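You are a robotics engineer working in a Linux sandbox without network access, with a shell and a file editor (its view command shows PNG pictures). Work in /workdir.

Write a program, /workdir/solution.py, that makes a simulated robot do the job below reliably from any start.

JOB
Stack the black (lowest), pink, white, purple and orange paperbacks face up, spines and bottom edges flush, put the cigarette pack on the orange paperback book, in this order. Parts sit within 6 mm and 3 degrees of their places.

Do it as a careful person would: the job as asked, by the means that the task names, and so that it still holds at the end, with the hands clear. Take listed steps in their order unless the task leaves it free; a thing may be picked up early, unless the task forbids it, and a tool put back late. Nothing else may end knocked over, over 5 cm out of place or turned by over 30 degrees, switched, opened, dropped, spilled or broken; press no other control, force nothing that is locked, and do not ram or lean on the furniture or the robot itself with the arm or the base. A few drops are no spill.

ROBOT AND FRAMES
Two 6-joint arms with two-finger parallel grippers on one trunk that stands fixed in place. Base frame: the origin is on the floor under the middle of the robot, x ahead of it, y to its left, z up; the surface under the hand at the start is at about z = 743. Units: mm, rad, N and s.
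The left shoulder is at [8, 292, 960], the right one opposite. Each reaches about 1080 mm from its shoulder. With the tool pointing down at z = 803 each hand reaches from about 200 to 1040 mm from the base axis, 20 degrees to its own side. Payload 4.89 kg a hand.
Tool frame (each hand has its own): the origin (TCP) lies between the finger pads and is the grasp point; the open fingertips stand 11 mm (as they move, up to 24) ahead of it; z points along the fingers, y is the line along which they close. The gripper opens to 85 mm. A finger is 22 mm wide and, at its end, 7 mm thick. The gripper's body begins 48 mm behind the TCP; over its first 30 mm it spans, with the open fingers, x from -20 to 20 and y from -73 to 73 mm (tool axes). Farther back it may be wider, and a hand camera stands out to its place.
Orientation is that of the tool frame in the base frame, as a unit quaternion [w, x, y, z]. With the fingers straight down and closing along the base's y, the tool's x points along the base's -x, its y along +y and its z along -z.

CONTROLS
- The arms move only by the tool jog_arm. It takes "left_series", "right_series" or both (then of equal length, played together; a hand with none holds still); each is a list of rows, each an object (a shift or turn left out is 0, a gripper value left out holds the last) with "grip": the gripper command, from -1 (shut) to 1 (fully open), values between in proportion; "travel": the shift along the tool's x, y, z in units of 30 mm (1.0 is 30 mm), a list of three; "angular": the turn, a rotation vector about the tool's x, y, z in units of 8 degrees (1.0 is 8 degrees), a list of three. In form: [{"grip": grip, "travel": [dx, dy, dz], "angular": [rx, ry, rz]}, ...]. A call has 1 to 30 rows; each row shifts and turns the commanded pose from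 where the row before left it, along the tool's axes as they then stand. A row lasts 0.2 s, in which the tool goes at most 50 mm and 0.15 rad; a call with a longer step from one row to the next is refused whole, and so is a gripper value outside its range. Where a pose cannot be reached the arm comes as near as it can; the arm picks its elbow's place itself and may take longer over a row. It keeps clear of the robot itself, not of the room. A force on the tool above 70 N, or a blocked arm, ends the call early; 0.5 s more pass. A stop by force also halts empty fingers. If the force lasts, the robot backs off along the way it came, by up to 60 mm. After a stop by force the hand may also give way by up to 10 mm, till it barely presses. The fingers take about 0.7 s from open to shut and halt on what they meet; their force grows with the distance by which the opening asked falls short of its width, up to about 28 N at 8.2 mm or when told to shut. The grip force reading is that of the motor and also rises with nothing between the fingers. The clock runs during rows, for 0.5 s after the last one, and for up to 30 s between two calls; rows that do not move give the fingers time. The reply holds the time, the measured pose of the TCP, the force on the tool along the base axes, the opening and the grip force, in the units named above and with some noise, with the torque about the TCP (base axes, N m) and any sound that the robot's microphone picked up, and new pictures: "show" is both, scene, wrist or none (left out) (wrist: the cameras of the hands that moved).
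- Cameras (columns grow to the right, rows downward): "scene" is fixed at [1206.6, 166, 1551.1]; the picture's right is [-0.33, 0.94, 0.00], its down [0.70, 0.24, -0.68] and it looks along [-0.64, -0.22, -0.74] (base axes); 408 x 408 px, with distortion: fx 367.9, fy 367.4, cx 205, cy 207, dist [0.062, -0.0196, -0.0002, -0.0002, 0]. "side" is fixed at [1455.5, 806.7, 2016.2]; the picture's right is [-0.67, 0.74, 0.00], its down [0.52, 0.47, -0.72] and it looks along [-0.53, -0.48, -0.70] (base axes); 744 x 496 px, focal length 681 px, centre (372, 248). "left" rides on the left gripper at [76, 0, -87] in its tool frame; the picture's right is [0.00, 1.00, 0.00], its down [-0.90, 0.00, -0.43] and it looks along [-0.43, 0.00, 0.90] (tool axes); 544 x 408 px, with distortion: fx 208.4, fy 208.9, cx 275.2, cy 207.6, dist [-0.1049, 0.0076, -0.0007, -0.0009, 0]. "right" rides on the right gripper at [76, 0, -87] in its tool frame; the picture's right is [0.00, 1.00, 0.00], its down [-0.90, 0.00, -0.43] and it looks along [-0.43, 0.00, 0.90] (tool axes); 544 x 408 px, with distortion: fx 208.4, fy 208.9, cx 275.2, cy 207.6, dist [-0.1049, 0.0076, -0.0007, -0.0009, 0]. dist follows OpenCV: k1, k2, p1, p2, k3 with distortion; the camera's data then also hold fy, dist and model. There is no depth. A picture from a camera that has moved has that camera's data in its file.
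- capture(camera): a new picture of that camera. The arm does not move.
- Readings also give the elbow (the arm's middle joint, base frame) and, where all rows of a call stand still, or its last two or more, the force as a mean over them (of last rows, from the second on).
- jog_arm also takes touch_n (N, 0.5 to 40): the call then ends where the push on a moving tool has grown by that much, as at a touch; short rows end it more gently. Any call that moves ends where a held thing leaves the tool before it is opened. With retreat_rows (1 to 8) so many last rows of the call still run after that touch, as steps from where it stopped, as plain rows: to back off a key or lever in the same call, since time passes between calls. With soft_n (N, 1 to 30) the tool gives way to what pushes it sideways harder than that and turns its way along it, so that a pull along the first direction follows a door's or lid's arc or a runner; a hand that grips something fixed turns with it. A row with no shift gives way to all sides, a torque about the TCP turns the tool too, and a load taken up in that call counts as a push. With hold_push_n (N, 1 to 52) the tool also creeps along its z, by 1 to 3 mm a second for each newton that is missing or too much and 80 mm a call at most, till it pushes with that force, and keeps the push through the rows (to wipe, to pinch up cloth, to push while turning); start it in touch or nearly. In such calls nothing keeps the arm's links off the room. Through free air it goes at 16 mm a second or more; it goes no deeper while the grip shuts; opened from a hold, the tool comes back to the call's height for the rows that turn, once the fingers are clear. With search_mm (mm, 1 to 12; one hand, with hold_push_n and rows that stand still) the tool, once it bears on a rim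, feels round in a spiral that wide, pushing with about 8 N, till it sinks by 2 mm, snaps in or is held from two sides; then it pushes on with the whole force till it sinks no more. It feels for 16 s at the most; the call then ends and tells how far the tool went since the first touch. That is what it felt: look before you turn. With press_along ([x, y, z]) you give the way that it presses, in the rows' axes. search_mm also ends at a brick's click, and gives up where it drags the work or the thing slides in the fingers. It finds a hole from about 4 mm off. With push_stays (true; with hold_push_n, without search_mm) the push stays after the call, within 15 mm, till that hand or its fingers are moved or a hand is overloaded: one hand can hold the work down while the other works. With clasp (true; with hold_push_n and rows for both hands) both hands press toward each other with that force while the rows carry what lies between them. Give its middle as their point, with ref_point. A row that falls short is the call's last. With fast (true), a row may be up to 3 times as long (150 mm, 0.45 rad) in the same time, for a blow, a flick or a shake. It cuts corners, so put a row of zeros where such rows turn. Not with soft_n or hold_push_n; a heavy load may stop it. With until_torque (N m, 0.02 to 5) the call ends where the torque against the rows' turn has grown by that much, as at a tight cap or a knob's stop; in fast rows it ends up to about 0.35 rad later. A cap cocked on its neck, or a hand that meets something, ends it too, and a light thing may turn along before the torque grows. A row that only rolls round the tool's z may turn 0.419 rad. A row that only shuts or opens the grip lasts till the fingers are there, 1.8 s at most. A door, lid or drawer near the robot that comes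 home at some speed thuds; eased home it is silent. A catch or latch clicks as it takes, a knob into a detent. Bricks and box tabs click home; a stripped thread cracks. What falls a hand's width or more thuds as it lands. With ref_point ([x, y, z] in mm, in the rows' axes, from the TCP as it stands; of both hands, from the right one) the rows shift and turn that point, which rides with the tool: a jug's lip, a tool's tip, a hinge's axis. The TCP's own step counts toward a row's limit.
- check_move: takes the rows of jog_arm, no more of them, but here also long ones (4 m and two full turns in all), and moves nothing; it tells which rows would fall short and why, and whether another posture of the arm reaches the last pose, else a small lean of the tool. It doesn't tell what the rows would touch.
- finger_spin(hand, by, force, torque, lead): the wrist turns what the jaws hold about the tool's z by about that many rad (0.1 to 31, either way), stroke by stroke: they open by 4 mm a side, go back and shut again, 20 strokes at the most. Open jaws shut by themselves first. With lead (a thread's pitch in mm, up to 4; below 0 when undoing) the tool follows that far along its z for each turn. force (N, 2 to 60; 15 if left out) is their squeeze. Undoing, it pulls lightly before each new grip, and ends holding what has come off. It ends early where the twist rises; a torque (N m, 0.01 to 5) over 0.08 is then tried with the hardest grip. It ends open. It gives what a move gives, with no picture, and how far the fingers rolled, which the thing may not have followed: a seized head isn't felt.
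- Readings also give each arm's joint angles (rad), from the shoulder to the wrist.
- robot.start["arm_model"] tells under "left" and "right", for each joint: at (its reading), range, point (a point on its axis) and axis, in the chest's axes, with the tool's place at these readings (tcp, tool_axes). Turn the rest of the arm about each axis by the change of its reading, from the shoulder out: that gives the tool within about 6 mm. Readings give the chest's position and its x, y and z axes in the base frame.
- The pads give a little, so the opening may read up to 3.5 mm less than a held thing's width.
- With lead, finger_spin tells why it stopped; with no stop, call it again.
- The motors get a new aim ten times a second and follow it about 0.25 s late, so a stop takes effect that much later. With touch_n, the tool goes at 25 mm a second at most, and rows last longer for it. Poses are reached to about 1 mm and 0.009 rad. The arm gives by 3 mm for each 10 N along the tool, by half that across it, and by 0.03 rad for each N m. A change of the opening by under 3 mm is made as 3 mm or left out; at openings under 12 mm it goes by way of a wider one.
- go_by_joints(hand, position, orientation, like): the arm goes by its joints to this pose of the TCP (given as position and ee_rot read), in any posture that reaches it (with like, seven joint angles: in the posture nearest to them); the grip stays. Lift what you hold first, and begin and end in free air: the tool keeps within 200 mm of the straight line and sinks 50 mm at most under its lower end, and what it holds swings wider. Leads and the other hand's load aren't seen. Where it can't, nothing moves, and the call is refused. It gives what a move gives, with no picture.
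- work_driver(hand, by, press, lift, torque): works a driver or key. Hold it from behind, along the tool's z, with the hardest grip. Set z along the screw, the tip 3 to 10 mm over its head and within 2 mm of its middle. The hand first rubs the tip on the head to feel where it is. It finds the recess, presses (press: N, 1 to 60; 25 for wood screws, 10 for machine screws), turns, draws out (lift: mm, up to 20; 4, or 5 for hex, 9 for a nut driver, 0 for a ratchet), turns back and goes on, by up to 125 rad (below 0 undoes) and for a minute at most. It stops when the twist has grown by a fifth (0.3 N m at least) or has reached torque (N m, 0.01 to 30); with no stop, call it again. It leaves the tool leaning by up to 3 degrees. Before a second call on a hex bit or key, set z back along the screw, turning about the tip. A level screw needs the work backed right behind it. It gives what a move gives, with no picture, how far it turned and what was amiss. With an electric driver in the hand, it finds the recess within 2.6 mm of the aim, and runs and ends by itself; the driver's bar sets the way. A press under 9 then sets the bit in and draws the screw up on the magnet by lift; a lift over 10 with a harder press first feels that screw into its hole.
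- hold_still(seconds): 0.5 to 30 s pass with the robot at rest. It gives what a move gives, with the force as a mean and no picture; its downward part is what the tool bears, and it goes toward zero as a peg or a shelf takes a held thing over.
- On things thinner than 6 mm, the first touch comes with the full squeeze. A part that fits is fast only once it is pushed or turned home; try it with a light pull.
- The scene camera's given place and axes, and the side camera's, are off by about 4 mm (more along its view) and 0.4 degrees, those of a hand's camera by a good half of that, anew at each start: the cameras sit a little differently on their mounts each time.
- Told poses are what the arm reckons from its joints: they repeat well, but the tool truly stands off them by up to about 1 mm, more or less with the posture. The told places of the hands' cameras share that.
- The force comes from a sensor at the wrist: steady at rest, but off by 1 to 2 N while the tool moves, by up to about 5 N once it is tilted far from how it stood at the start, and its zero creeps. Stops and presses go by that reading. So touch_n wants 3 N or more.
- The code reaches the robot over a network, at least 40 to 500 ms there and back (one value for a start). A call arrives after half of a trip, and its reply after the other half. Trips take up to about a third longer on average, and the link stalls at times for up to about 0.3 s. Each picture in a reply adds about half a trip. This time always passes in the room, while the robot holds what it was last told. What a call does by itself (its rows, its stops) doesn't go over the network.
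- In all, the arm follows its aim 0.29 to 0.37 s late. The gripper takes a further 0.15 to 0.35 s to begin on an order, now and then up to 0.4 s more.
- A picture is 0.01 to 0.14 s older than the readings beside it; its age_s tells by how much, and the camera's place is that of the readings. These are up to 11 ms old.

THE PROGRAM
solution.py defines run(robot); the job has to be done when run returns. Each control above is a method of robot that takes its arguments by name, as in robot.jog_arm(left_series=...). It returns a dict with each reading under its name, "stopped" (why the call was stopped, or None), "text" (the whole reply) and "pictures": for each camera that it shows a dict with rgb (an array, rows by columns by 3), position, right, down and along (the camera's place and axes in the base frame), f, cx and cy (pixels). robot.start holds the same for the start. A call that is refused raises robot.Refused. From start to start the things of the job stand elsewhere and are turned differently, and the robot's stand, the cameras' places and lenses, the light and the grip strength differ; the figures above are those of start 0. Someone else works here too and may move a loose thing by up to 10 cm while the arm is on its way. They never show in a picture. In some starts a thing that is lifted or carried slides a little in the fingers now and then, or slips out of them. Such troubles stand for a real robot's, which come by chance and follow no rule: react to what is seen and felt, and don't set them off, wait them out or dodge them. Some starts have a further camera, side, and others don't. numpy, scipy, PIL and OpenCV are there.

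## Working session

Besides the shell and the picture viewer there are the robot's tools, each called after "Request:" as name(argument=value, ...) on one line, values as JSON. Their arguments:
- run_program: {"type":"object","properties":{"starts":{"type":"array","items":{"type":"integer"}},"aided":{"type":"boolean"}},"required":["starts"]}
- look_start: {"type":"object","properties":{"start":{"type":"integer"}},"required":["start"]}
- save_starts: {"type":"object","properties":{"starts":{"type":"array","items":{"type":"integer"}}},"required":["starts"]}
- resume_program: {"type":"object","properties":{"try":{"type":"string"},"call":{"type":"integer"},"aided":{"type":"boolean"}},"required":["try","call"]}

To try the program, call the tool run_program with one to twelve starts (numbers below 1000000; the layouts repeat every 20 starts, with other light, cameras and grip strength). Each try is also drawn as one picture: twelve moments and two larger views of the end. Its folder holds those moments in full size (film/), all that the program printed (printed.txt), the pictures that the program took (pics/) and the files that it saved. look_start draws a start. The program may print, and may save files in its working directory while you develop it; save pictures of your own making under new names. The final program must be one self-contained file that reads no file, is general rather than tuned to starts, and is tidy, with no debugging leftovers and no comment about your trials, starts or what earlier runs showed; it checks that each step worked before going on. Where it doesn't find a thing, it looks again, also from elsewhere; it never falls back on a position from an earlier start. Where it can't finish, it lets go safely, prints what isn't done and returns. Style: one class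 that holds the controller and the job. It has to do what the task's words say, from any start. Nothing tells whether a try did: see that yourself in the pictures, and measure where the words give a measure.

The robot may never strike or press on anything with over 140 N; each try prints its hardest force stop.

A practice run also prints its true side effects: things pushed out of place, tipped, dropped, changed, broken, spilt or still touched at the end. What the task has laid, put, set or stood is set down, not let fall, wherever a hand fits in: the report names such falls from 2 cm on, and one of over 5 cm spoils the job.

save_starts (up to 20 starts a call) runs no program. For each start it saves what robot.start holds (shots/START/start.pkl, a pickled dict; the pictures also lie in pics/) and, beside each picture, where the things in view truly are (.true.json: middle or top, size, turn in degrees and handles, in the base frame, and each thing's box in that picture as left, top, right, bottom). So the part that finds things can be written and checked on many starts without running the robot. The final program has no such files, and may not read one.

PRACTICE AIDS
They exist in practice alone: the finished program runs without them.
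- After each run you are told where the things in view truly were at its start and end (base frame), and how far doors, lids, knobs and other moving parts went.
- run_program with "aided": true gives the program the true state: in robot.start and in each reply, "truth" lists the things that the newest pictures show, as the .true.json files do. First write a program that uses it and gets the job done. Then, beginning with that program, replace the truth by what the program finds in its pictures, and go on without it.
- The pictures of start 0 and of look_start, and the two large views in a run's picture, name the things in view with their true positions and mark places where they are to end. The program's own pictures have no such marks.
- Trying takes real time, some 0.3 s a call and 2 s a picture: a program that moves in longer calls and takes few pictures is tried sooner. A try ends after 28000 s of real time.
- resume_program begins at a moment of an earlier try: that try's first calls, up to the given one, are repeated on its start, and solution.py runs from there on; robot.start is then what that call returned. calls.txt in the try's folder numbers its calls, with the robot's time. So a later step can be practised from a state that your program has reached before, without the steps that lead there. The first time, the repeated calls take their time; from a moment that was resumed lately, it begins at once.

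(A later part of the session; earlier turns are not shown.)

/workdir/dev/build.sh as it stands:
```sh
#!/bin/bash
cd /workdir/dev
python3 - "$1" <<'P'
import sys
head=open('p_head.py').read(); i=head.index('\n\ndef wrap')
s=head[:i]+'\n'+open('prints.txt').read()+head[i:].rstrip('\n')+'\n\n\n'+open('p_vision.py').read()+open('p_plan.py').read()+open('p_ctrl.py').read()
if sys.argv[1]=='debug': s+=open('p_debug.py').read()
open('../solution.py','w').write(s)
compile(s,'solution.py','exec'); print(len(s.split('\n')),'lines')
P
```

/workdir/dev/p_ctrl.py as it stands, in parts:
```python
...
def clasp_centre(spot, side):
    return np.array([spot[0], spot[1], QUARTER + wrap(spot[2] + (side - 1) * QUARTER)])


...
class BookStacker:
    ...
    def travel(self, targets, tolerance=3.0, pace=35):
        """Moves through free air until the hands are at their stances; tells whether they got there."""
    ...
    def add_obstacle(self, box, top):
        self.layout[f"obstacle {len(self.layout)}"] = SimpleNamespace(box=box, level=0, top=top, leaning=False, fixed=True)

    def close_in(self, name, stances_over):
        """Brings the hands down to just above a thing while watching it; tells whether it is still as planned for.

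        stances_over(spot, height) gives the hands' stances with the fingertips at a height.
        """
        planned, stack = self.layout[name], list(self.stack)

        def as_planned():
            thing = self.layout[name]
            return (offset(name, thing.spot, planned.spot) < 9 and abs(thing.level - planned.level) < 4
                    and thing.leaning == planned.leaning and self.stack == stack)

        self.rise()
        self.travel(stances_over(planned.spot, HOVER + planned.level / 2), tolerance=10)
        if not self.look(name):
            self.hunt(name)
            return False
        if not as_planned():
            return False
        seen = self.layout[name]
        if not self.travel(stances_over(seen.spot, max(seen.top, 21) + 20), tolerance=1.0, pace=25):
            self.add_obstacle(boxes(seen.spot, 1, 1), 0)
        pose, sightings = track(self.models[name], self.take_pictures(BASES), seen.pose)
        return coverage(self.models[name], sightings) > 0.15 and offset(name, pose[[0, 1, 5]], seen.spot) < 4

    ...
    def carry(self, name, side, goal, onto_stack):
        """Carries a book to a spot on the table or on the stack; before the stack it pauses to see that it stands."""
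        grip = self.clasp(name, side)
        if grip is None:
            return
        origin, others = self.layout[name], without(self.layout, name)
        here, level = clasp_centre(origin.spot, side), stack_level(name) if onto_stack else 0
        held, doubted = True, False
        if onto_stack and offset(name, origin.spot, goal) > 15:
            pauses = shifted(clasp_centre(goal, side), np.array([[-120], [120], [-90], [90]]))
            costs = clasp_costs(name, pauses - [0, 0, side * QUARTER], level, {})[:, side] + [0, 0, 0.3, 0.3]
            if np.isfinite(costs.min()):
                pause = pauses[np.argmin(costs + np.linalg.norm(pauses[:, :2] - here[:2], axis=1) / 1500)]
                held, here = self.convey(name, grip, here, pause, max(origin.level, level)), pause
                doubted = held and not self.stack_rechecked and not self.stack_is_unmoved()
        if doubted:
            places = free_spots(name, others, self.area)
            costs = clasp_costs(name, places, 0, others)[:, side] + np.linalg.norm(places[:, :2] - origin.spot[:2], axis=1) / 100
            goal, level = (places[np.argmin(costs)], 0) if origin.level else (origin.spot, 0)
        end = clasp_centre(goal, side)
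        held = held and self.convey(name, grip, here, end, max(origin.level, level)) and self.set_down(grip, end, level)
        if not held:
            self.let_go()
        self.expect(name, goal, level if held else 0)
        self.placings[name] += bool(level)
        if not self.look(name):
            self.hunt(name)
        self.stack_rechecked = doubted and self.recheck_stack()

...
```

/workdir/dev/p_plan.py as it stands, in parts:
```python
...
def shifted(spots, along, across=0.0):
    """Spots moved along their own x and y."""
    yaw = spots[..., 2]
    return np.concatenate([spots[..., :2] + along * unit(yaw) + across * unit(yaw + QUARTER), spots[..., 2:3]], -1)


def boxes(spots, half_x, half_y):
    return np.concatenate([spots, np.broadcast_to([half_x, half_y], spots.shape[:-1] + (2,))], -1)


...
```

```bash
cd /workdir; cat dev/p_plan.py
```

```text
# ---------------------------------------------------------------- planning
# A spot is [x, y, yaw] and a box is a spot with two half sizes; both may come as arrays of many.
# A layout maps names to things (spot, level, top, leaning, fixed). A cost of 1 is about one handling.


def shifted(spots, along, across=0.0):
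    """Spots moved along their own x and y."""
    yaw = spots[..., 2]
    return np.concatenate([spots[..., :2] + along * unit(yaw) + across * unit(yaw + QUARTER), spots[..., 2:3]], -1)


def boxes(spots, half_x, half_y):
    return np.concatenate([spots, np.broadcast_to([half_x, half_y], spots.shape[:-1] + (2,))], -1)


def outline(name, spots, margin=0.0):
    return boxes(spots, SIZES[name][0] / 2 + margin, SIZES[name][1] / 2 + margin)


def corners(name, spots):
    width, length, _ = SIZES[name]
    return np.stack([shifted(spots, i * width / 2, j * length / 2)[..., :2] for i in (-1, 1) for j in (-1, 1)])


def gap(first, second):
    """How far boxes lie apart; negative where they overlap."""
    (x1, y1, yaw1, a1, b1), (x2, y2, yaw2, a2, b2) = (np.moveaxis(box, -1, 0).astype(np.float32) for box in (first, second))
    c1, s1, c2, s2, dx, dy = np.cos(yaw1), np.sin(yaw1), np.cos(yaw2), np.sin(yaw2), x2 - x1, y2 - y1
    c, s = abs(c1 * c2 + s1 * s2), abs(c1 * s2 - s1 * c2)
    return np.maximum(
        np.maximum(abs(dx * c1 + dy * s1) - a1 - a2 * c - b2 * s, abs(dy * c1 - dx * s1) - b1 - a2 * s - b2 * c),
        np.maximum(abs(dx * c2 + dy * s2) - a2 - a1 * c - b1 * s, abs(dy * c2 - dx * s2) - b2 - a1 * s - b1 * c))


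def room(box, others, height=0.0):
    """The gap between boxes and the nearest of the things that rise above a height."""
    least = np.full(box.shape[:-1], 1e3)
    for thing in others.values():
        if thing.top > height:
            least = np.minimum(least, gap(box, thing.box))
    return least


def without(layout, *names):
    return {name: thing for name, thing in layout.items() if name not in names}


def depth_inside(area, points):
    """How far points lie inside a convex area that is given by its half planes."""
    return -np.max(points @ area[:, :2].T + area[:, 2], axis=-1)


def work_area(table, layout):
    """The round table and, as far as books lie on it, the long table that adjoins it, as half planes."""
    points = [table + RIM[1] * unit(np.radians(np.arange(0, 360, 10)))]
    for name, thing in layout.items():
        if np.linalg.norm(thing.spot[:2] - table) > RIM[1]:
            points += [corners(name, thing.spot), [[table[0] + RIM[1], 0.75 * thing.spot[1] + 0.25 * table[1]]]]
    return ConvexHull(np.vstack(points)).equations


def strain(margin, ample):
    """The cost of a small margin; infinite where none is left."""
    return np.where(margin < 0, np.inf, 0.4 * np.clip(1 - margin / ample, 0, 1) ** 2)


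def flush(name, spots, below=BOOKS[0]):
    """Where a thing belongs in a stack, given the spot of a book in that stack."""
    book = BOOKS[-1] if name == PACK else name
    goal = shifted(spots, (SIZES[book][0] - SIZES[below][0]) / 2, (SIZES[book][1] - SIZES[below][1]) / 2)
    return shifted(goal, 0, 3) if name == PACK else goal


def stack_level(name):
    return sum(SIZES[book][2] for book in BOOKS[:(BOOKS + (PACK,)).index(name)])


def reach_costs(hand, points):
    distance = np.linalg.norm(points[..., :2] - BASES[hand], axis=-1)
    return strain(np.minimum(distance - REACH[0], REACH[1] - distance), 60)


def clasp_costs(name, spots, level, others):
    """The cost of clasping a book at spots, for each of the four sides that the left hand may take."""
    costs = []
    for side in range(4):
        half, heading = SIZES[name][side % 2] / 2, spots[..., 2] + side * QUARTER
        limit = 80 if side % 2 else 74 - 0.09 * abs(spots[..., 1])  # degrees askew at which the arms near each other
        cost = strain(limit - np.degrees(abs(wrap(heading - QUARTER))), 50)
        for hand, outward in (("left", 0), ("right", np.pi)):
            frame = spots + [0, 0, side * QUARTER + outward]
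            middle = shifted(frame, half + (FINGER + FINGER_GAP) / 2)
            free = np.minimum(room(boxes(middle, 26, 76), others, level + 30),
                              room(boxes(shifted(frame, half + 90), 25, 30), others, level + 75))
            for across in (-49, 49):
                finger = boxes(shifted(middle, 0, across), (FINGER + FINGER_GAP) / 2, 8)
                free = np.minimum(free, room(finger, others, level + 0.2))
            cost = cost + reach_costs(hand, shifted(frame, half + 24)) + strain(free - 4, 15)
        costs.append(cost)
    return np.stack(costs, -1)


def pinch_costs(spots, level, others):
    """The cost of pinching the pack at spots, for each hand."""
    middle = shifted(spots, 0, PACK_GRASP)
    free = np.minimum(room(boxes(middle, PACK_OPENING / 2 + 14, FINGER / 2), others, level + 0.2),
                      room(boxes(middle, 76, 26), others, level + 30))
    return np.stack([reach_costs(hand, middle) + strain(free - 4, 15) for hand in BASES], -1)


def free_spots(name, others, area):
    """A grid of spots where a book fits on the table and both hands may get at it."""
    grid = np.meshgrid(np.arange(380, 840, 20), np.arange(-400, 401, 20), np.radians(np.arange(0, 360, 15)))
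    spots = np.stack(grid, -1).reshape(-1, 3)
    spots = spots[depth_inside(area, spots[:, :2]) > 90]
    return spots[room(outline(name, spots), others) > 10]


def drag_field(name, layout, area):
    """Where a thing can be slid: the spots, the cost to get there, and a function for the way to one of them."""
    start, others, cell, span = layout[name].spot, without(layout, name), 10, 60
    steps = np.arange(-span, span + 1) * cell
    spots = start + np.stack(np.meshgrid(steps, steps, [0], indexing="ij"), -1).reshape(-1, 3)
    origin = len(spots) // 2
    depth = depth_inside(area, spots[:, :2])
    spare = depth - min(85, depth[origin] - 4)
    nearest = np.min([np.linalg.norm(spots[:, :2] - base, axis=1) for base in BASES.values()], axis=0)
    spare = np.minimum(spare, LEANING_REACH - nearest)
    for thing in others.values():
        gaps = gap(outline(name, spots), thing.box)
        least = gaps[origin] - 30 if gaps[origin] < -5 and not thing.fixed else min(18 if thing.fixed else 8, gaps[origin] - 1)
        spare = np.minimum(spare, gaps - least)
    allowed, toll = spare >= 0, 1 + np.clip(1 - spare / 20, 0, 1)
    allowed[origin] = True
    cells, links = np.flatnonzero(allowed[:-len(steps) - 1]), []
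    for i, j in ((0, 1), (1, -1), (1, 0), (1, 1)):
        tails = cells[allowed[cells + i * len(steps) + j]]
        links.append([np.hypot(i, j) * cell * toll[tails], tails, tails + i * len(steps) + j])
    weights, tails, heads = np.hstack(links)
    graph = coo_matrix((weights, (tails.astype(int), heads.astype(int))), shape=(len(spots),) * 2)
    lengths, parents = dijkstra(graph, directed=False, indices=origin, return_predecessors=True)
    goals = np.flatnonzero(np.isfinite(lengths) & (lengths > 25) & (room(outline(name, spots), others) > 8))

    def way_to(goal):
        """The way's spots, and the farthest of them that one straight slide reaches."""
        way = [goals[goal]]
        while way[0] != origin:
            way.insert(0, parents[way[0]])
        straight = spots[way[1]]
        for end in spots[way[2:22]]:
            line = np.rint(np.linspace(0, end[:2] - start[:2], 40) / cell).astype(int) + span
            if spare[line @ [len(steps), 1]].min() > -3:
                straight = end
        return spots[way], straight

    return spots[goals], 1 + lengths[goals] / 300, way_to


def route(name, layout, area, costs_from):
    """The cheapest way, by a slide or a carry or both, to a spot from which costs_from(spots, level) is low.

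    Gives the cost, the first step (None to stay) and the boxes that the way needs free.
    """
    thing, others = layout[name], without(layout, name)
    plans = [(np.inf, None, [])]
    put_costs, put_spots = np.full(4, np.inf), np.zeros((4, 3))
    places = free_spots(name, others, area) if name != PACK else []
    if len(places):
        costs = clasp_costs(name, places, 0, others)
        usable = np.isfinite(costs).any(axis=1)
        places, costs = places[usable], costs[usable]
    if len(places):
        carry = costs + 1.2 + np.linalg.norm(places[:, :2] - thing.spot[:2], axis=1)[:, None] / 1500
        onward = costs_from(places, 0)
        onward = np.minimum(onward, (costs + (carry + onward[:, None]).min(axis=0)).min(axis=1))
        costs = carry + onward[:, None]
        put_costs, put_spots = costs.min(axis=0), places[costs.argmin(axis=0)]
    if not thing.leaning:
        plans.append((costs_from(thing.spot[None], thing.level)[0], None, [outline(name, thing.spot, 35)]))
        if name != PACK:
            costs = clasp_costs(name, thing.spot, thing.level, others) + put_costs
            side = np.argmin(costs)
            plans.append((costs[side], ("carry", side, put_spots[side]),
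                          [outline(name, spot, 35) for spot in (thing.spot, put_spots[side])]))
    if thing.leaning or thing.level == 0:
        ends, drag_costs, way_to = drag_field(name, layout, area)
        if len(ends):
            onward = clasp_costs(name, ends, 0, others) + put_costs if name != PACK else np.full((len(ends), 4), np.inf)
            costs = np.column_stack([onward, costs_from(ends, 0)]) + drag_costs[:, None]
            end, side = np.unravel_index(np.argmin(costs), costs.shape)
            way, straight = way_to(end)
            stops = [ends[end], *put_spots[side:side + 1]]
            plans.append((costs[end, side], ("drag", straight),
                          [*outline(name, way, 5), *(outline(name, spot, 35) for spot in stops)]))
    return min(plans, key=lambda plan: plan[0])


def site_judge(layout, area):
    """A function that tells what the rest of the job would cost with the lowest book at given spots."""
    lowest, slides = BOOKS[0], {}
    rest = without(layout, lowest)
    for name in BOOKS[1:]:
        if name in rest:
            ends, costs, _ = drag_field(name, rest, area)
            costs = costs[:, None] + clasp_costs(name, ends, 0, without(rest, name))
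            picks = [np.argsort(side)[:min(np.isfinite(side).sum(), 300):6] for side in costs.T]
            slides[name] = [(ends[pick], side[pick]) for pick, side in zip(picks, costs.T)]
            rest = without(rest, name)
    apart = abs(np.arange(4) - np.arange(4)[:, None])
    regrips = 1.3 * np.minimum(apart, 4 - apart)

    def judge(spots, lying):
        others = without(layout, lowest)
        costs = strain(depth_inside(area, corners(lowest, spots)).min(axis=0), 15) + (lying and np.inf)
        costs += strain(room(outline(lowest, spots), others) - 8, 25)
        for name in BOOKS[1:] + (PACK,):
            alive = np.isfinite(costs)
            sites, level, thing = spots[alive], stack_level(name), others.pop(name, None)
            around = {**others, lowest: SimpleNamespace(box=outline(lowest, sites), top=level)}
            if name == PACK:
                costs[alive] += np.minimum(pinch_costs(thing.spot, 0, around).min(-1), 1.5) if thing else 0.7
                continue
            take = clasp_costs(name, thing.spot, 0, around) if thing else np.full((len(sites), 4), 1.5)
            for side, (ends, slide_costs) in enumerate(slides.get(name, ())):
                stack = outline(lowest, sites)[:, None]
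                free = np.minimum(gap(stack, outline(name, ends)) - 45, gap(stack, outline(name, (ends + thing.spot) / 2)) - 20)
                take[:, side] = np.minimum(take[:, side], np.min(slide_costs + strain(free, 1), axis=1, initial=np.inf))
            put = clasp_costs(name, flush(name, sites), level, others)
            costs[alive] += (take[:, :, None] + regrips + put[:, None, :]).min(axis=(1, 2), initial=np.inf)
        return costs

    return judge


def goal_route(name, layout, area, goal):
    """The route of a thing to its place in the stack; the lowest book's is to a good site for the stack."""
    others, level = without(layout, name), stack_level(name)
    if name == BOOKS[0]:
        return route(name, layout, area, site_judge(layout, area))
    put = pinch_costs(goal, level, others) if name == PACK else clasp_costs(name, goal, level, others)

    def grips(spots, lying):
        return (pinch_costs(spots, lying, others) if name == PACK else clasp_costs(name, spots, lying, others)) + put

    cost, step, needed = route(name, layout, area, lambda spots, lying: grips(spots, lying).min(-1))
    if step is None:
        step = ("stack", np.argmin(grips(layout[name].spot, layout[name].level)), goal)
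    return cost, step, needed + [outline(name, goal, 35)]


def things_on(name, layout):
    thing = layout[name]
    return [other for other, upper in without(layout, name).items()
            if upper.level > thing.level + 1 and gap(thing.box, upper.box) < -2]


def park_route(name, layout, area, needed):
    """The route that takes a thing to the table, clear of the needed boxes."""
    def costs_from(spots, lying):
        free = np.min([gap(outline(name, spots), box) for box in needed], axis=0)
        return strain(free - 8, 20) + strain(room(outline(name, spots), without(layout, name)) - 8, 30) + (lying and np.inf)

    return route(name, layout, area, costs_from)


def next_step(name, layout, area, goal):
    """The thing to handle next and the step to take with it, so that the named thing gets to its place."""
    for upper in sorted(things_on(name, layout), key=lambda other: -layout[other].level):
        cost, step, _ = park_route(upper, layout, area, [outline(name, layout[name].spot, 30)])
        return (upper, step) if np.isfinite(cost) else None
    cost, step, _ = goal_route(name, layout, area, goal)
    best = (cost, name, step)
    loose = [other for other, thing in without(layout, name).items() if not thing.fixed]
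    for blockers in [*combinations(loose[::-1], 1), *combinations(loose, 2)]:
        if np.isfinite(best[0]) and (len(blockers) > 1 or name != BOOKS[0] or step is None):
            break
        cost, _, needed = goal_route(name, without(layout, *blockers), area, goal)
        for blocker in blockers if cost + 1 < best[0] else ():
            uppers = things_on(blocker, layout)
            mover, keep_free = (uppers[0], [outline(blocker, layout[blocker].spot, 30)]) if uppers else (blocker, needed)
            parking, first, _ = park_route(mover, layout, area, keep_free)
            total = cost + parking + 1.5 * (len(uppers) + len(blockers) - 1)
            if first is not None and total < best[0]:
                best = (total, mover, first)
    return best[1:] if np.isfinite(best[0]) else None
```

```bash
cd /workdir; cat dev/p_vision.py; ps aux | grep tp.py | head
```

```text
# ---------------------------------------------------------------- seeing
# A pose is [x, y, z, tilt about x, tilt about y, yaw] of the middle of a top face (mm, rad).
# In a thing's own frame x runs from the spine to the fore-edge and y from the foot to the head.


def axes_of(pose):
    return Rotation.from_rotvec([pose[3], pose[4], 0]).as_matrix() @ turn_z(pose[5])


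def on_face(pose, points):
    """Base-frame places of points given in the plane of a top face."""
    return pose[:3] + points @ axes_of(pose)[:, :2].T


def make_view(name, picture):
    rgb = picture["rgb"].astype(np.float32)
    return SimpleNamespace(
        name=name, rgb=rgb, grey=rgb.mean(axis=2), position=np.array(picture["position"], float),
        axes=np.array([picture[key] for key in ("right", "down", "along")], float),
        focal=np.array([picture["f"], picture.get("fy", picture["f"])]),
        centre=np.array([picture["cx"], picture["cy"]]), dist=picture.get("dist", np.zeros(5)))


def in_camera(view, mount, points):
    """Points in the camera's axes; mount is the camera's shift and turn from its told place."""
    told = (points - view.position) @ view.axes.T
    return (told - mount[:3]) @ Rotation.from_rotvec(mount[3:]).as_matrix()


def sample(view, mount, points, image):
    """The image's values at a grid of base-frame points, and which of them are in the picture."""
    local = in_camera(view, mount, points)
    depth = np.maximum(local[..., 2], 1e-3)
    a, b = local[..., 0] / depth, local[..., 1] / depth
    r2 = np.minimum(a * a + b * b, 4.5)
    k1, k2, p1, p2, k3 = view.dist
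    radial = 1 + r2 * (k1 + r2 * (k2 + r2 * k3))
    u = view.focal[0] * (a * radial + 2 * p1 * a * b + p2 * (r2 + 2 * a * a)) + view.centre[0]
    v = view.focal[1] * (b * radial + 2 * p2 * a * b + p1 * (r2 + 2 * b * b)) + view.centre[1]
    inside = (r2 < 4.5) & (u > 1) & (v > 1) & (u < image.shape[1] - 2) & (v < image.shape[0] - 2)
    u, v = (np.clip(w, -5, 2000).astype(np.float32) for w in (u, v))
    return cv2.remap(image, u, v, cv2.INTER_CUBIC, borderMode=cv2.BORDER_REPLICATE), inside


def face_grid(width, length, cell):
    """Cell middles over a face, laid out like a picture of it with the head at the top."""
    columns, rows = round(width / cell), round(length / cell)
    return np.dstack(np.meshgrid((np.arange(columns) - (columns - 1) / 2) * cell,
                                 ((rows - 1) / 2 - np.arange(rows)) * cell))


def blur(image, sigma):
    return cv2.GaussianBlur(image, (0, 0), sigma)


def contrast(image, floor):
    """Fine detail at an even strength, whatever the light, shade or glare."""
    detail = blur(image, 0.8) - blur(image, 3.0)
    return detail / np.sqrt(blur(detail * detail, 4.0) + floor ** 2)


def make_model(name):
    """A thing's print, prepared as turned stencils for searching and as patches for measuring."""
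    width, length, _ = SIZES[name]
    ink = np.frombuffer(zlib.decompress(base64.b64decode(PRINTS[name])), np.uint8)
    ink = ink.reshape((length + 1) // 2, (width + 1) // 2).astype(np.float32)
    fine = cv2.resize(ink, (width, length), interpolation=cv2.INTER_CUBIC)
    reach, stride = (9, 8) if name == PACK else (13, 13)
    grid, patches = face_grid(width, length, 1), []
    for row in range(reach + 2, length - reach - 2, stride):
        for column in range(reach + 2, width - reach - 2, stride):
            patch = fine[row - reach:row + reach + 1, column - reach:column + reach + 1]
            slopes = np.array(np.gradient(blur(patch, 1.0)))[:, 3:-3, 3:-3].reshape(2, -1)
            weak, strong = np.linalg.eigvalsh(slopes @ slopes.T / slopes.shape[1])
            if weak > 0.008 and weak > 0.08 * strong:
                patches.append((row - reach, column - reach, patch, grid[row, column]))
    cell = 2.0 if name == PACK else 2.5
    coarse = contrast(cv2.resize(fine, None, fx=1 / cell, fy=1 / cell, interpolation=cv2.INTER_AREA), 0.25)
    side = int(np.hypot(*coarse.shape)) // 2 * 2 + 1
    middle, stencils = (np.array(coarse.shape[::-1]) - 1) / 2, []
    for degrees in range(0, 360, 8 if name == PACK else 4):
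        warp = cv2.getRotationMatrix2D(tuple(middle), degrees, 1.0)
        warp[:, 2] += side // 2 - middle
        stencils.append((np.radians(degrees), cv2.warpAffine(coarse, warp, (side, side)) / np.sum(coarse ** 2)))
    return SimpleNamespace(width=width, length=length, patches=patches, cell=cell, stencils=stencils)


def search(model, view, mount, height, count=3):
    """The level poses at a height whose print is most like the picture."""
    middle = view.position + view.axes[2] * (height - view.position[2]) / view.axes[2, 2]
    span = min(4.0 * (view.position[2] - height), 1100)
    grid = face_grid(span, span, model.cell) + middle[:2]
    plan, inside = sample(view, mount, np.dstack([grid, np.full(grid.shape[:2], height)]), view.grey)
    pad = len(model.stencils[0][1]) // 2
    plan = np.pad(contrast(plan, 2.0) * inside, pad)
    best, yaws = np.full(grid.shape[:2], -1.0), np.zeros(grid.shape[:2])
    for yaw, stencil in model.stencils:
        score = cv2.matchTemplate(plan, stencil, cv2.TM_CCORR)
        yaws[score > best] = yaw
        best = np.maximum(best, score)
    poses = []
    for _ in range(count):
        at = np.unravel_index(np.argmax(best), best.shape)
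        poses.append(np.array([*grid[at], height, 0, 0, yaws[at]]))
        best[np.linalg.norm(grid - grid[at], axis=2) < 15] = -1
    return poses


def match(model, view, mount, pose, radius):
    """Finds the print's patches near a pose; each row is a patch's x and y and its ray in the camera."""
    grid = face_grid(model.width + 2 * radius, model.length + 2 * radius, 1)
    flat, inside = sample(view, mount, on_face(pose, grid), view.grey)
    flat -= blur(flat, 12)
    marks = []
    for row, column, patch, point in model.patches:
        size = len(patch) + 2 * radius
        window = np.s_[row:row + size, column:column + size]
        if inside[window].mean() < 0.9:
            continue
        score = cv2.matchTemplate(flat[window], patch, cv2.TM_CCOEFF_NORMED)
        i, j = np.unravel_index(np.argmax(score), score.shape)
        if score[i, j] > 0.62 and 0 < i < 2 * radius and 0 < j < 2 * radius:
            down, right = (0.5 * (s[0] - s[2]) / min(s[0] - 2 * s[1] + s[2], -1e-6)
                           for s in (score[i - 1:i + 2, j], score[i, j - 1:j + 2]))
            marks.append([*point, point[0] + j + right - radius, point[1] - (i + down - radius)])
    marks = np.reshape(marks, (-1, 4))
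    rays = in_camera(view, mount, on_face(pose, marks[:, 2:]))
    return np.hstack([marks[:, :2], rays[:, :2] / rays[:, 2:]])


def misfit(view, mount, pose, marks):
    """How many pixels the marks lie from where a pose would put them."""
    local = in_camera(view, mount, on_face(pose, marks[:, :2]))
    return (local[:, :2] / local[:, 2:] - marks[:, 2:]) * view.focal[0]


def fit(pose, sightings, slack):
    """The pose that best explains (view, mount, marks) sightings; slack is how freely it may rise and tilt."""
    def residuals(change):
        errors = [misfit(view, mount, pose + change, marks).ravel() for view, mount, marks in sightings]
        return np.concatenate(errors + [change[2:5] / [5.0, 0.05, 0.05] * 0.3 / slack])

    scale = [1, 1, 1, 0.01, 0.01, 0.01]
    rough = least_squares(residuals, np.zeros(6), x_scale=scale, loss="soft_l1", f_scale=0.5, max_nfev=8)
    return pose + least_squares(residuals, rough.x, x_scale=scale, loss="cauchy", f_scale=0.5, max_nfev=8).x


def track(model, cameras, pose):
    """Refines a rough pose in (view, mount) cameras; gives it with the sightings that agree with it."""
    sightings = []
    for radius in (8, 4, 3):
        sightings = [(view, mount, match(model, view, mount, pose, radius)) for view, mount in cameras]
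        sightings = [sighting for sighting in sightings if len(sighting[2]) >= 2]
        if sum(len(marks) for _, _, marks in sightings) < 5:
            return pose, []
        pose = fit(pose, sightings, 1.0)
    agreed = [(view, mount, marks[np.linalg.norm(misfit(view, mount, pose, marks), axis=1) < 1.0])
              for view, mount, marks in sightings]
    return pose, [sighting for sighting in agreed if len(sighting[2]) >= 2]


def coverage(model, sightings):
    """The share of a print's patches that the sightings hold."""
    return len({tuple(point) for _, _, marks in sightings for point in marks[:, :2]}) / len(model.patches)


def discover(model, cameras, heights):
    """Searches the cameras' pictures for a print; gives its pose and sightings as track does."""
    for height in heights:
        for camera in cameras:
            tries = [track(model, [camera], pose) for pose in search(model, *camera, height)]
            pose, sightings = max(tries, key=lambda found: coverage(model, found[1]))
            if coverage(model, sightings) > 0.45:
                return track(model, cameras, pose)
    return None, []


def calibrate(things):
    """Each camera's mount, such that all (pose, lies flat, sightings) agree from whichever side they were seen."""
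    def residuals(values):
        mounts, changes = dict(zip(CAMERAS, values.reshape(-1, 6))), values.reshape(-1, 6)[len(CAMERAS):]
        errors = [mounts[name] / np.repeat([5.0, 0.009] if name in BASES else [12.0, 0.016], 3) for name in CAMERAS]
        for (pose, flat, sightings), change in zip(things, changes):
            errors.append(change[2:5] / ([0.6, 0.002, 0.002] if flat else [20, 0.2, 0.2]))
            errors += [misfit(view, mounts[view.name], pose + change, marks).ravel() for view, _, marks in sightings]
        return np.concatenate(errors)

    scale = np.tile(np.repeat([1, 0.004], 3), len(CAMERAS) + len(things))
    values = least_squares(residuals, 0 * scale, x_scale=scale, loss="soft_l1", f_scale=0.4, max_nfev=10).x
    return dict(zip(CAMERAS, values.reshape(-1, 6)))


def find_table(cameras):
    """The middle of the round table, by its reddish rim; None if it is not seen."""
    cell = 4.0
    grid = face_grid(1500, 1700, cell) + [700, 0]
    redness = np.zeros(grid.shape[:2], np.float32)
    for view, mount in cameras:
        rgb, inside = sample(view, mount, np.dstack([grid, np.full(grid.shape[:2], TABLE_Z)]), view.rgb)
        redness += np.clip((rgb[..., 0] - rgb[..., 1]) / (abs(rgb.sum(axis=2)) + 30), 0, 0.15) * inside
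    radius = np.linalg.norm(face_grid(2 * RIM[1] + 74, 2 * RIM[1] + 74, cell), axis=2)
    rim = (radius > RIM[0] + 3) & (radius < RIM[1] - 3)
    beside = (abs(radius - RIM[0] + 15) < 12) | (abs(radius - RIM[1] - 15) < 12)
    score = cv2.filter2D(redness, -1, rim / rim.sum() - beside / beside.sum(), borderType=cv2.BORDER_CONSTANT)
    at = np.unravel_index(np.argmax(score), score.shape)
    return grid[at] if score[at] > 2 * score[np.linalg.norm(grid - grid[at], axis=2) > 50].max() else None
agent     2297  0.0  0.1   5260  4176 ?        S    14:42   0:00 sh -c for s in 1 2 3 4 5; do python3 dev/tp.py $s; done
agent     2458  0.0  0.0   4320  2680 ?        S    14:51   0:00 grep tp.py
```

```bash
cd /workdir; python3 - <<'P'
s=open('dev/p_ctrl.py').read()
s=s.replace("pauses = shifted(clasp_centre(goal, side), np.array([[-120], [120], [-90], [90]]))","pauses = np.array([shifted(clasp_centre(goal, side), along) for along in (-120, 120, -90, 90)])")
s=s.replace("""        if not self.travel(stances_over(seen.spot, max(seen.top, 21) + 20), tolerance=1.0, pace=25):
            self.add_obstacle(boxes(seen.spot, 1, 1), 0)
""","""        self.travel(stances_over(seen.spot, max(seen.top, 21) + 20), tolerance=1.0, pace=25)
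""")
open('dev/p_ctrl.py','w').write(s)
P
dev/build.sh debug
```

```text
1261 lines
```

Request:
run_program(starts=[19], aided=true)

```text
start 19: the program ran to its end; ended at 163 s after 84 calls; force stops 1, the hardest at 70 N; side effects: none; picture: runs/012_start19/film.png
truly, at the start (base frame, mm): black paperback book middle [583.0, -240.0, 755.0], turned 97.0 degrees; pale pink paperback book middle [523.0, -147.0, 745.0], turned 147.0 degrees; white paperback book middle [391.0, 2.0, 746.0], turned 163.0 degrees; purple paperback book middle [520.0, 234.0, 748.0], turned 102.0 degrees; orange paperback book middle [594.0, 443.0, 747.0], turned 71.0 degrees; cigarette pack middle [733.0, 100.0, 753.0], turned -39.0 degrees; cover of the purple paperback book middle [520.0, 234.0, 762.0], turned to -0.0 degrees (shut 0.0, open 180.0); front half of the purple paperback book middle [520.0, 234.0, 757.0], turned to -0.0 degrees (shut 0.0, open 180.0); cigarette pack lid middle [760.0, 132.0, 756.0], turned to -0.0 degrees (shut 0.0, open 150.0); cover of the black paperback book middle [584.0, -241.0, 771.0], turned to -0.0 degrees (shut 0.0, open 180.0); front half of the black paperback book middle [583.0, -241.0, 765.0], turned to -0.0 degrees (shut 0.0, open 180.0); cover of the orange paperback book middle [594.0, 443.0, 758.0], turned to -0.0 degrees (shut 0.0, open 180.0); front half of the orange paperback book middle [594.0, 443.0, 754.0], turned to -0.0 degrees (shut 0.0, open 180.0); cover of the pale pink paperback book middle [523.0, -147.0, 751.0], turned to -0.0 degrees (shut 0.0, open 180.0); front half of the pale pink paperback book middle [523.0, -147.0, 749.0], turned to -0.0 degrees (shut 0.0, open 180.0)
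truly, at the end (base frame, mm): black paperback book middle [722.0, -34.0, 748.0], turned 90.0 degrees; pale pink paperback book middle [524.0, -147.0, 757.0], turned 147.0 degrees; white paperback book middle [391.0, 2.0, 746.0], turned 163.0 degrees; purple paperback book middle [520.0, 234.0, 748.0], turned 102.0 degrees; orange paperback book middle [594.0, 443.0, 747.0], turned 71.0 degrees; cigarette pack middle [733.0, 100.0, 753.0], turned -39.0 degrees; cover of the pale pink paperback book middle [524.0, -147.0, 764.0], turned to -0.0 degrees (shut 0.0, open 180.0); front half of the pale pink paperback book middle [524.0, -147.0, 761.0], turned to -0.0 degrees (shut 0.0, open 180.0); cover of the white paperback book middle [391.0, 2.0, 754.0], turned to -0.0 degrees (shut 0.0, open 180.0); front half of the white paperback book middle [391.0, 2.0, 751.0], turned to -0.0 degrees (shut 0.0, open 180.0); cover of the black paperback book middle [722.0, -34.0, 763.0], turned to -0.0 degrees (shut 0.0, open 180.0); front half of the black paperback book middle [722.0, -34.0, 758.0], turned to -0.0 degrees (shut 0.0, open 180.0); cover of the purple paperback book middle [520.0, 234.0, 762.0], turned to -0.0 degrees (shut 0.0, open 180.0); front half of the purple paperback book middle [520.0, 234.0, 757.0], turned to -0.0 degrees (shut 0.0, open 180.0); cigarette pack lid middle [760.0, 132.0, 756.0], turned to -0.0 degrees (shut 0.0, open 150.0)
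truly, parts that move: cover of the purple paperback book turns from 0 (shut) to 180 (open) degrees: -0 at the start, -0 to -0 on the way, -0 at the end; front half of the purple paperback book turns from 0 (shut) to 180 (open) degrees: -0 at the start, -0 to -0 on the way, -0 at the end; cigarette pack lid turns from 0 (shut) to 150 (open) degrees: -0 at the start, -0 to -0 on the way, -0 at the end; cover of the black paperback book turns from 0 (shut) to 180 (open) degrees: -0 at the start, -0 to -0 on the way, -0 at the end; front half of the black paperback book turns from 0 (shut) to 180 (open) degrees: -0 at the start, -0 to -0 on the way, -0 at the end; cover of the orange paperback book turns from 0 (shut) to 180 (open) degrees: -0 at the start, -0 to -0 on the way, -0 at the end; front half of the orange paperback book turns from 0 (shut) to 180 (open) degrees: -0 at the start, -0 to -0 on the way, -0 at the end; cover of the pale pink paperback book turns from 0 (shut) to 180 (open) degrees: -0 at the start, -0 to -0 on the way, -0 at the end
lution.py", line 1173, in run
    self.build()
    ~~~~~~~~~~^^
  File "solution.py", line 1167, in build
    self.carry(mover, step[1], step[2], onto_stack=step[0] == "stack")
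    ~~~~~~~~~~^^^^^^^^^^^^^^^^^^^^^^^^^^^^^^^^^^^^^^^^^^^^^^^^^^^^^^^^
  File "solution.py", line 1069, in carry
    self.stack_rechecked = doubted and self.recheck_stack()
                                       ~~~~~~~~~~~~~~~~~~^^
  File "solution.py", line 1216, in g
    r=f(*a,**k)
  File "solution.py", line 1073, in recheck_stack
    top = self.stack[-1]
          ~~~~~~~~~~^^^^
IndexError: list index out of range

stack 0 plans 4 ['!! recheck_stack'] real 270s
```

```bash
cd /workdir; cut -c1-260 runs/012_start19/log.txt
```

```text
   4     2       discover black 0.98 2.3s
   4     2       discover pink 0.73 2.2s
   4     2       discover white 1.00 1.8s
   4     2       discover purple 1.00 2.3s
   4     2       discover orange 1.00 1.7s
   4     2       discover pack 1.00 0.8s
  12    20    black (584.8 -241.2 97.0) lv7.6 LEAN true (583 -240 97) z755 tilt 3
  12    20    pink (523.3 -147.7 147.0) lv0.0 true (523 -147 147) z745 tilt 0
  12    20    white (391.6 1.6 163.6) lv0.0 true (391 2 163) z746 tilt 0
  12    20    purple (519.5 234.1 101.8) lv0.0 true (520 234 102) z748 tilt 0
  12    20    orange (593.7 442.9 71.4) lv0.0 true (594 443 71) z747 tilt 0
  12    20    pack (736.7 104.3 -39.2) lv0.0 true (737 105 -39) z753 tilt 0
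  12    20   mounts {'left': array([-0.5, -1.8,  1.3,  0.7,  3. , -1.7]), 'right': array([ 1.7,  1.9,  1. , -1.2,  2.9, -2.2]), 'scene': array([ 2.3, -0.2,  1.6, -0.5, -1.7,  4. ])}
  12    20 PLAN black -> black ('drag', '', '(774.8 -61.2 97.0)') 3.0s
  17    44      see True black (585.6 -240.6 96.9) lv7.5 LEAN true (583 -240 97) z755 tilt 3 cov 1.00 [60, 62] d[ 0.8  0.6 -0.1 -0. ] tilt 3.1 moved 1.1
  20    48    close_in True cov 0.90 [56] d[ 0.4  0.3 -0.7  0. ] tilt 3.0
  21    51       STOP stopped in row 10 (right hand): the force on the tool changed by as much as was asked; the commanded pose now lies on the row's line, as far along as 
  21    51       move {'pace': 3, 'touch_n': 4} False {'right': (array([-0.4, -0.1,  8.1]), array([0.5, 0.2, 1.1]))}
  22    53       move {'rest': 4, 'hold_push_n': 30} True {'right': (array([ 0.2,  2.3, -3.8]), array([-4.7,  3.6, 29.1]))}
  24    62       STOP stopped in row 8 (right hand): the force on the tool passed its limit at 70 N (the readings are from after the stop); the commanded pose is now the me
  24    62       move {'pace': 7, 'hold_push_n': 30} False {'right': (array([ -7. ,  -3.8, -12. ]), array([-1.1, -1.1,  5.6]))}
  28    64       discover black 1.00 3.0s
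  28    64      see True black (761.5 -78.2 90.2) lv0.0 true (760 -78 90) z748 tilt 0 cov 1.00 [21, 55, 62] d[-0.6 -0.1  1.3  0. ] tilt 0.3 moved 37.3
  28    64       discover pink 0.00 3.6s
  28    64      see False pink (524.0 -147.4 147.1) lv0.0 true (525 -146 147) z745 tilt 0 cov 0.00 [] d[-5.8  2.5 -1.  13.8] tilt 20.7 moved 0.0
  28    64 PLAN black -> black ('drag', '', '(781.5 -58.2 90.2)') 3.5s
  32    77      see True black (761.2 -78.2 90.2) lv0.0 true (760 -78 90) z748 tilt 0 cov 1.00 [21, 57, 62] d[-0.2 -0.  -0.   0. ] tilt 0.3 moved 0.3
  32    77       discover pink 0.00 4.2s
  32    77      see False pink (524.0 -147.4 147.1) lv0.0 true (525 -146 147) z745 tilt 0 cov 0.08 [5] d[13.2 -1.6  3.3  0.3] tilt 7.6 moved 0.0
  35    85    close_in True cov 0.79 [9, 47] d[ 1.   0.6 -0.4 -0.1] tilt 0.3
  36    88       STOP stopped in row 9 (right hand): the force on the tool changed by as much as was asked; the commanded pose now lies on the row's line, as far along as t
  36    88       move {'pace': 3, 'touch_n': 4} False {'right': (array([ 0.2, -0.2,  5.8]), array([-0.8, -0.1,  1.2]))}
  37    90       move {'rest': 4, 'hold_push_n': 30} True {'right': (array([-0.1,  0.2, -0.9]), array([-9.7, -3.8, 29.8]))}
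  38    91       move {'pace': 7, 'hold_push_n': 30} True {'right': (array([ 0.2, -2.3, -2.4]), array([-9.3, -9.5, 28.8]))}
  39    92       STOP stopped in row 3 (right hand): the held thing left the tool; the commanded pose is now the measured one
  43    94      see True black (776.8 -65.4 90.2) lv0.0 true (775 -66 90) z748 tilt 0 cov 1.00 [16, 57, 61] d[-4.6 -7.2  0.6 -0.1] tilt 0.3 moved 8.7
  43    94       discover pink 0.00 3.8s
  43    94      see False pink (524.0 -147.4 147.1) lv0.0 true (525 -146 147) z745 tilt 0 cov 0.10 [6] d[-9.8  1.  -1.  -3.3] tilt 6.7 moved 0.0
  43    94 PLAN black -> black None 0.6s
  43    94 PLAN pink -> pink ('stack', np.int64(0), '(783.3 -65.4 90.2)') 0.2s
  48   106      see True pink (525.0 -146.6 147.3) lv0.0 true (525 -146 147) z745 tilt 0 cov 0.95 [51, 55, 49] d[ 0.9  0.8 -1.1  0.2] tilt 0.2 moved 1.7
  51   110    close_in True cov 0.68 [26, 35] d[-0.2 -0.2  0.3 -0. ] tilt 0.4
  52   113       move {'pace': 5, 'touch_n': 5} True {'left': (array([ 0.5, -0.4, -0.4]), array([1.2, 0.5, 0. ])), 'right': (array([ 0.3, -0.8,  0.1]), array([ 0. , -0.2,  0.6]))}
  55   116       travel failed {'left': array([ 0.3,  0.7,  0.3, -0. , -0. ]), 'right': array([-0.1,  0.4, -0.1,  0. , -0. ])}
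  57   120       hold (525.0 -146.6 147.3) h1.2 err 1.2 F [12.8 -0.6  3.8] [-12.8   0.7  -1.9] depth 4.5 trim [ 0.4 -0.5  0.8] [ 0.4 -0.  -0.9] turn 0.12 span 22.8
  58   121       hold (525.0 -146.6 147.3) h1.2 err 1.2 F [25.9  0.1  4.4] [-24.9   0.9  -1.9] depth 9.3 trim [ 0.8 -0.8  1.6] [ 0.8  0.3 -1.9] turn 0.14 span 22.5
  59   123       hold (525.0 -146.6 147.3) h32.0 err 2.5 F [28.4  0.4 -1.9] [-27.1   0.2  -1.1] depth 9.3 trim [ 0.7 -1.4  3.5] [ 0.7  0.  -1.8] turn 0.17 span 22.9
  60   126       hold (611.0 -79.5 128.3) h32.0 err 0.8 F [27.6  2.5 -1.3] [-27.   -1.3  -1.8] depth 9.5 trim [ 1.1 -1.3  3.9] [ 1.1  0.7 -1.2] turn 0.28 span 22.5
  61   130       hold (697.0 -12.4 109.2) h32.0 err 1.8 F [25.9  3.5 -0.8] [-25.   -2.6  -1.5] depth 10.0 trim [ 1.5 -0.8  2.6] [1.5 1.5 0.3] turn 0.31 span 22.5
  62   133       hold (783.0 54.6 90.2) h32.0 err 1.3 F [26.   2.1 -0.8] [-25.5  -2.4  -0.1] depth 10.5 trim [ 1.  -0.5  2. ] [1.  2.5 1. ] turn 0.26 span 22.5
  65   133    stack_unmoved False cov 0.00 [] d[-3.3 -0.1 -1.2  3.6] tilt 0.2
  66   134       hold (783.0 54.6 90.2) h32.0 err 0.8 F [27.5  2.7 -0.7] [-26.9  -3.1  -0.5] depth 10.7 trim [ 1.  -0.3  1.7] [1.  3.1 1.7] turn 0.26 span 22.5
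  67   138       hold (697.0 -12.4 109.2) h32.0 err 1.9 F [28.9  2.5 -2. ] [-27.5  -2.7  -0.8] depth 10.6 trim [ 1.5 -1.1  3.2] [1.5 2.4 0.2] turn 0.30 span 22.4
  68   141       hold (611.0 -79.5 128.3) h32.0 err 2.1 F [30.2  2.  -2.5] [-30.2  -2.1  -0.7] depth 10.2 trim [ 1.5 -2.3  4.8] [ 1.5  1.5 -1.3] turn 0.32 span 22.5
  69   144       hold (525.0 -146.6 147.3) h32.0 err 1.2 F [28.8  1.1 -1.2] [-28.6  -2.7  -1. ] depth 10.0 trim [ 1.2 -2.8  4.3] [ 1.2  0.5 -1.9] turn 0.51 span 22.5
  70   146       hold (525.0 -146.6 147.3) h4.2 err 4.6 F [29.2 -0.2  7.6] [-29.4  -0.8   8.8] depth 9.7 trim [ 1.4 -3.2  0.8] [ 1.4  0.9 -5.6] turn 0.45 span 22.3
  71   147       hold (525.0 -146.6 147.3) h4.2 err 2.6 F [28.   0.5 11.3] [-28.7  -0.2  12.2] depth 9.7 trim [ 1.7 -3.2 -1.2] [ 1.7  0.6 -7.4] turn 0.32 span 22.4
  72   148       hold (525.0 -146.6 147.3) h4.2 err 0.6 F [29.4 -0.1 11.9] [-27.4   0.4  11.1] depth 9.6 trim [ 1.8 -2.9 -1.7] [ 1.8  0.7 -7.8] turn 0.23 span 22.5
  73   150       hold (525.0 -146.6 147.3) h4.2 err 0.4 F [27.8 -0.1 11.5] [-28.8  -0.4  10.6] depth 9.5 trim [ 2.  -2.9 -1.5] [ 2.   0.8 -8.1] turn 0.14 span 22.2
  74   151       hold (525.0 -146.6 147.3) h0.9 err 0.6 F [24.7  1.  10.8] [-27.8  -0.6  11.7] depth 9.9 trim [ 1.8 -2.4 -1.6] [ 1.8  0.8 -7.8] turn 0.01 span 21.9
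  75   153       hold (525.0 -146.6 147.3) h0.9 err 0.5 F [28.8  1.  11.4] [-27.8   0.1  11.2] depth 9.8 trim [ 1.6 -2.  -1.6] [ 1.6  0.7 -7.4] turn -0.12 span 21.8
  76   154       hold (525.0 -146.6 147.3) h0.9 err 1.0 F [28.3  0.1 10.5] [-27.6   2.    9.5] depth 9.8 trim [ 1.6 -1.4 -1.3] [ 1.6 -0.1 -6.9] turn -0.10 span 21.8
  77   155       hold (525.0 -146.6 147.3) h0.9 err 1.0 F [28.8 -1.9  9.1] [-28.    2.    9.5] depth 9.7 trim [ 1.6 -1.  -0.7] [ 1.6 -0.9 -6.4] turn -0.04 span 21.9
  78   157       hold (525.0 -146.6 147.3) h1.2 err 1.7 F [15.6 -0.1  6.1] [-14.2   0.8   5.5] depth 5.3 trim [ 1.6 -1.3 -0.7] [ 1.6 -0.9 -4.1] turn -0.05 span 21.6
  79   159       STOP stopped in row 6 (right hand): the held thing left the tool; the commanded pose is now the measured one
  79   159       hold (525.0 -146.6 147.3) h1.2 err None F [ 1.2 -1.6  1.4] [0.  0.4 0.4] depth 1.1 trim [ 1.6 -1.1 -2.4] [ 1.6 -1.1 -2.4] turn -0.05 span 22.1
  84   163      see True pink (524.7 -147.3 146.9) lv0.0 true (524 -147 147) z757 tilt 6 cov 0.52 [17, 29, 20] d[-0.3 -0.6  6.  -0.5] tilt 11.0 moved 1.6
  84   163       discover black 1.00 2.7s
  84   163      see True black (722.5 -33.7 90.3) lv0.0 true (722 -34 90) z748 tilt 0 cov 1.00 [11, 54, 62] d[-0.4 -1.2  1.1  0. ] tilt 0.4 moved 63.1
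  84   163   !! recheck_stack
  84   163 Traceback (most recent call last):
  File "solution.py", line 1257, in run
    try: job.run()
         ~~~~~~~^^
  File "solution.py", line 1173, in run
    self.build()
    ~~~~~~~~~~^^
  File "solution.py", line 1167, in build
    self.carry(mover, step[1], step[2], onto_stack=step[0] == "stack")
    ~~~~~~~~~~^^^^^^^^^^^^^^^^^^^^^^^^^^^^^^^^^^^^^^^^^^^^^^^^^^^^^^^^
  File "solution.py", line 1069, in carry
    self.stack_rechecked = doubted and self.recheck_stack()
                                       ~~~~~~~~~~~~~~~~~~^^
  File "solution.py", line 1216, in g
    r=f(*a,**k)
  File "solution.py", line 1073, in recheck_stack
    top = self.stack[-1]
          ~~~~~~~~~~^^^^
IndexError: list index out of range
```

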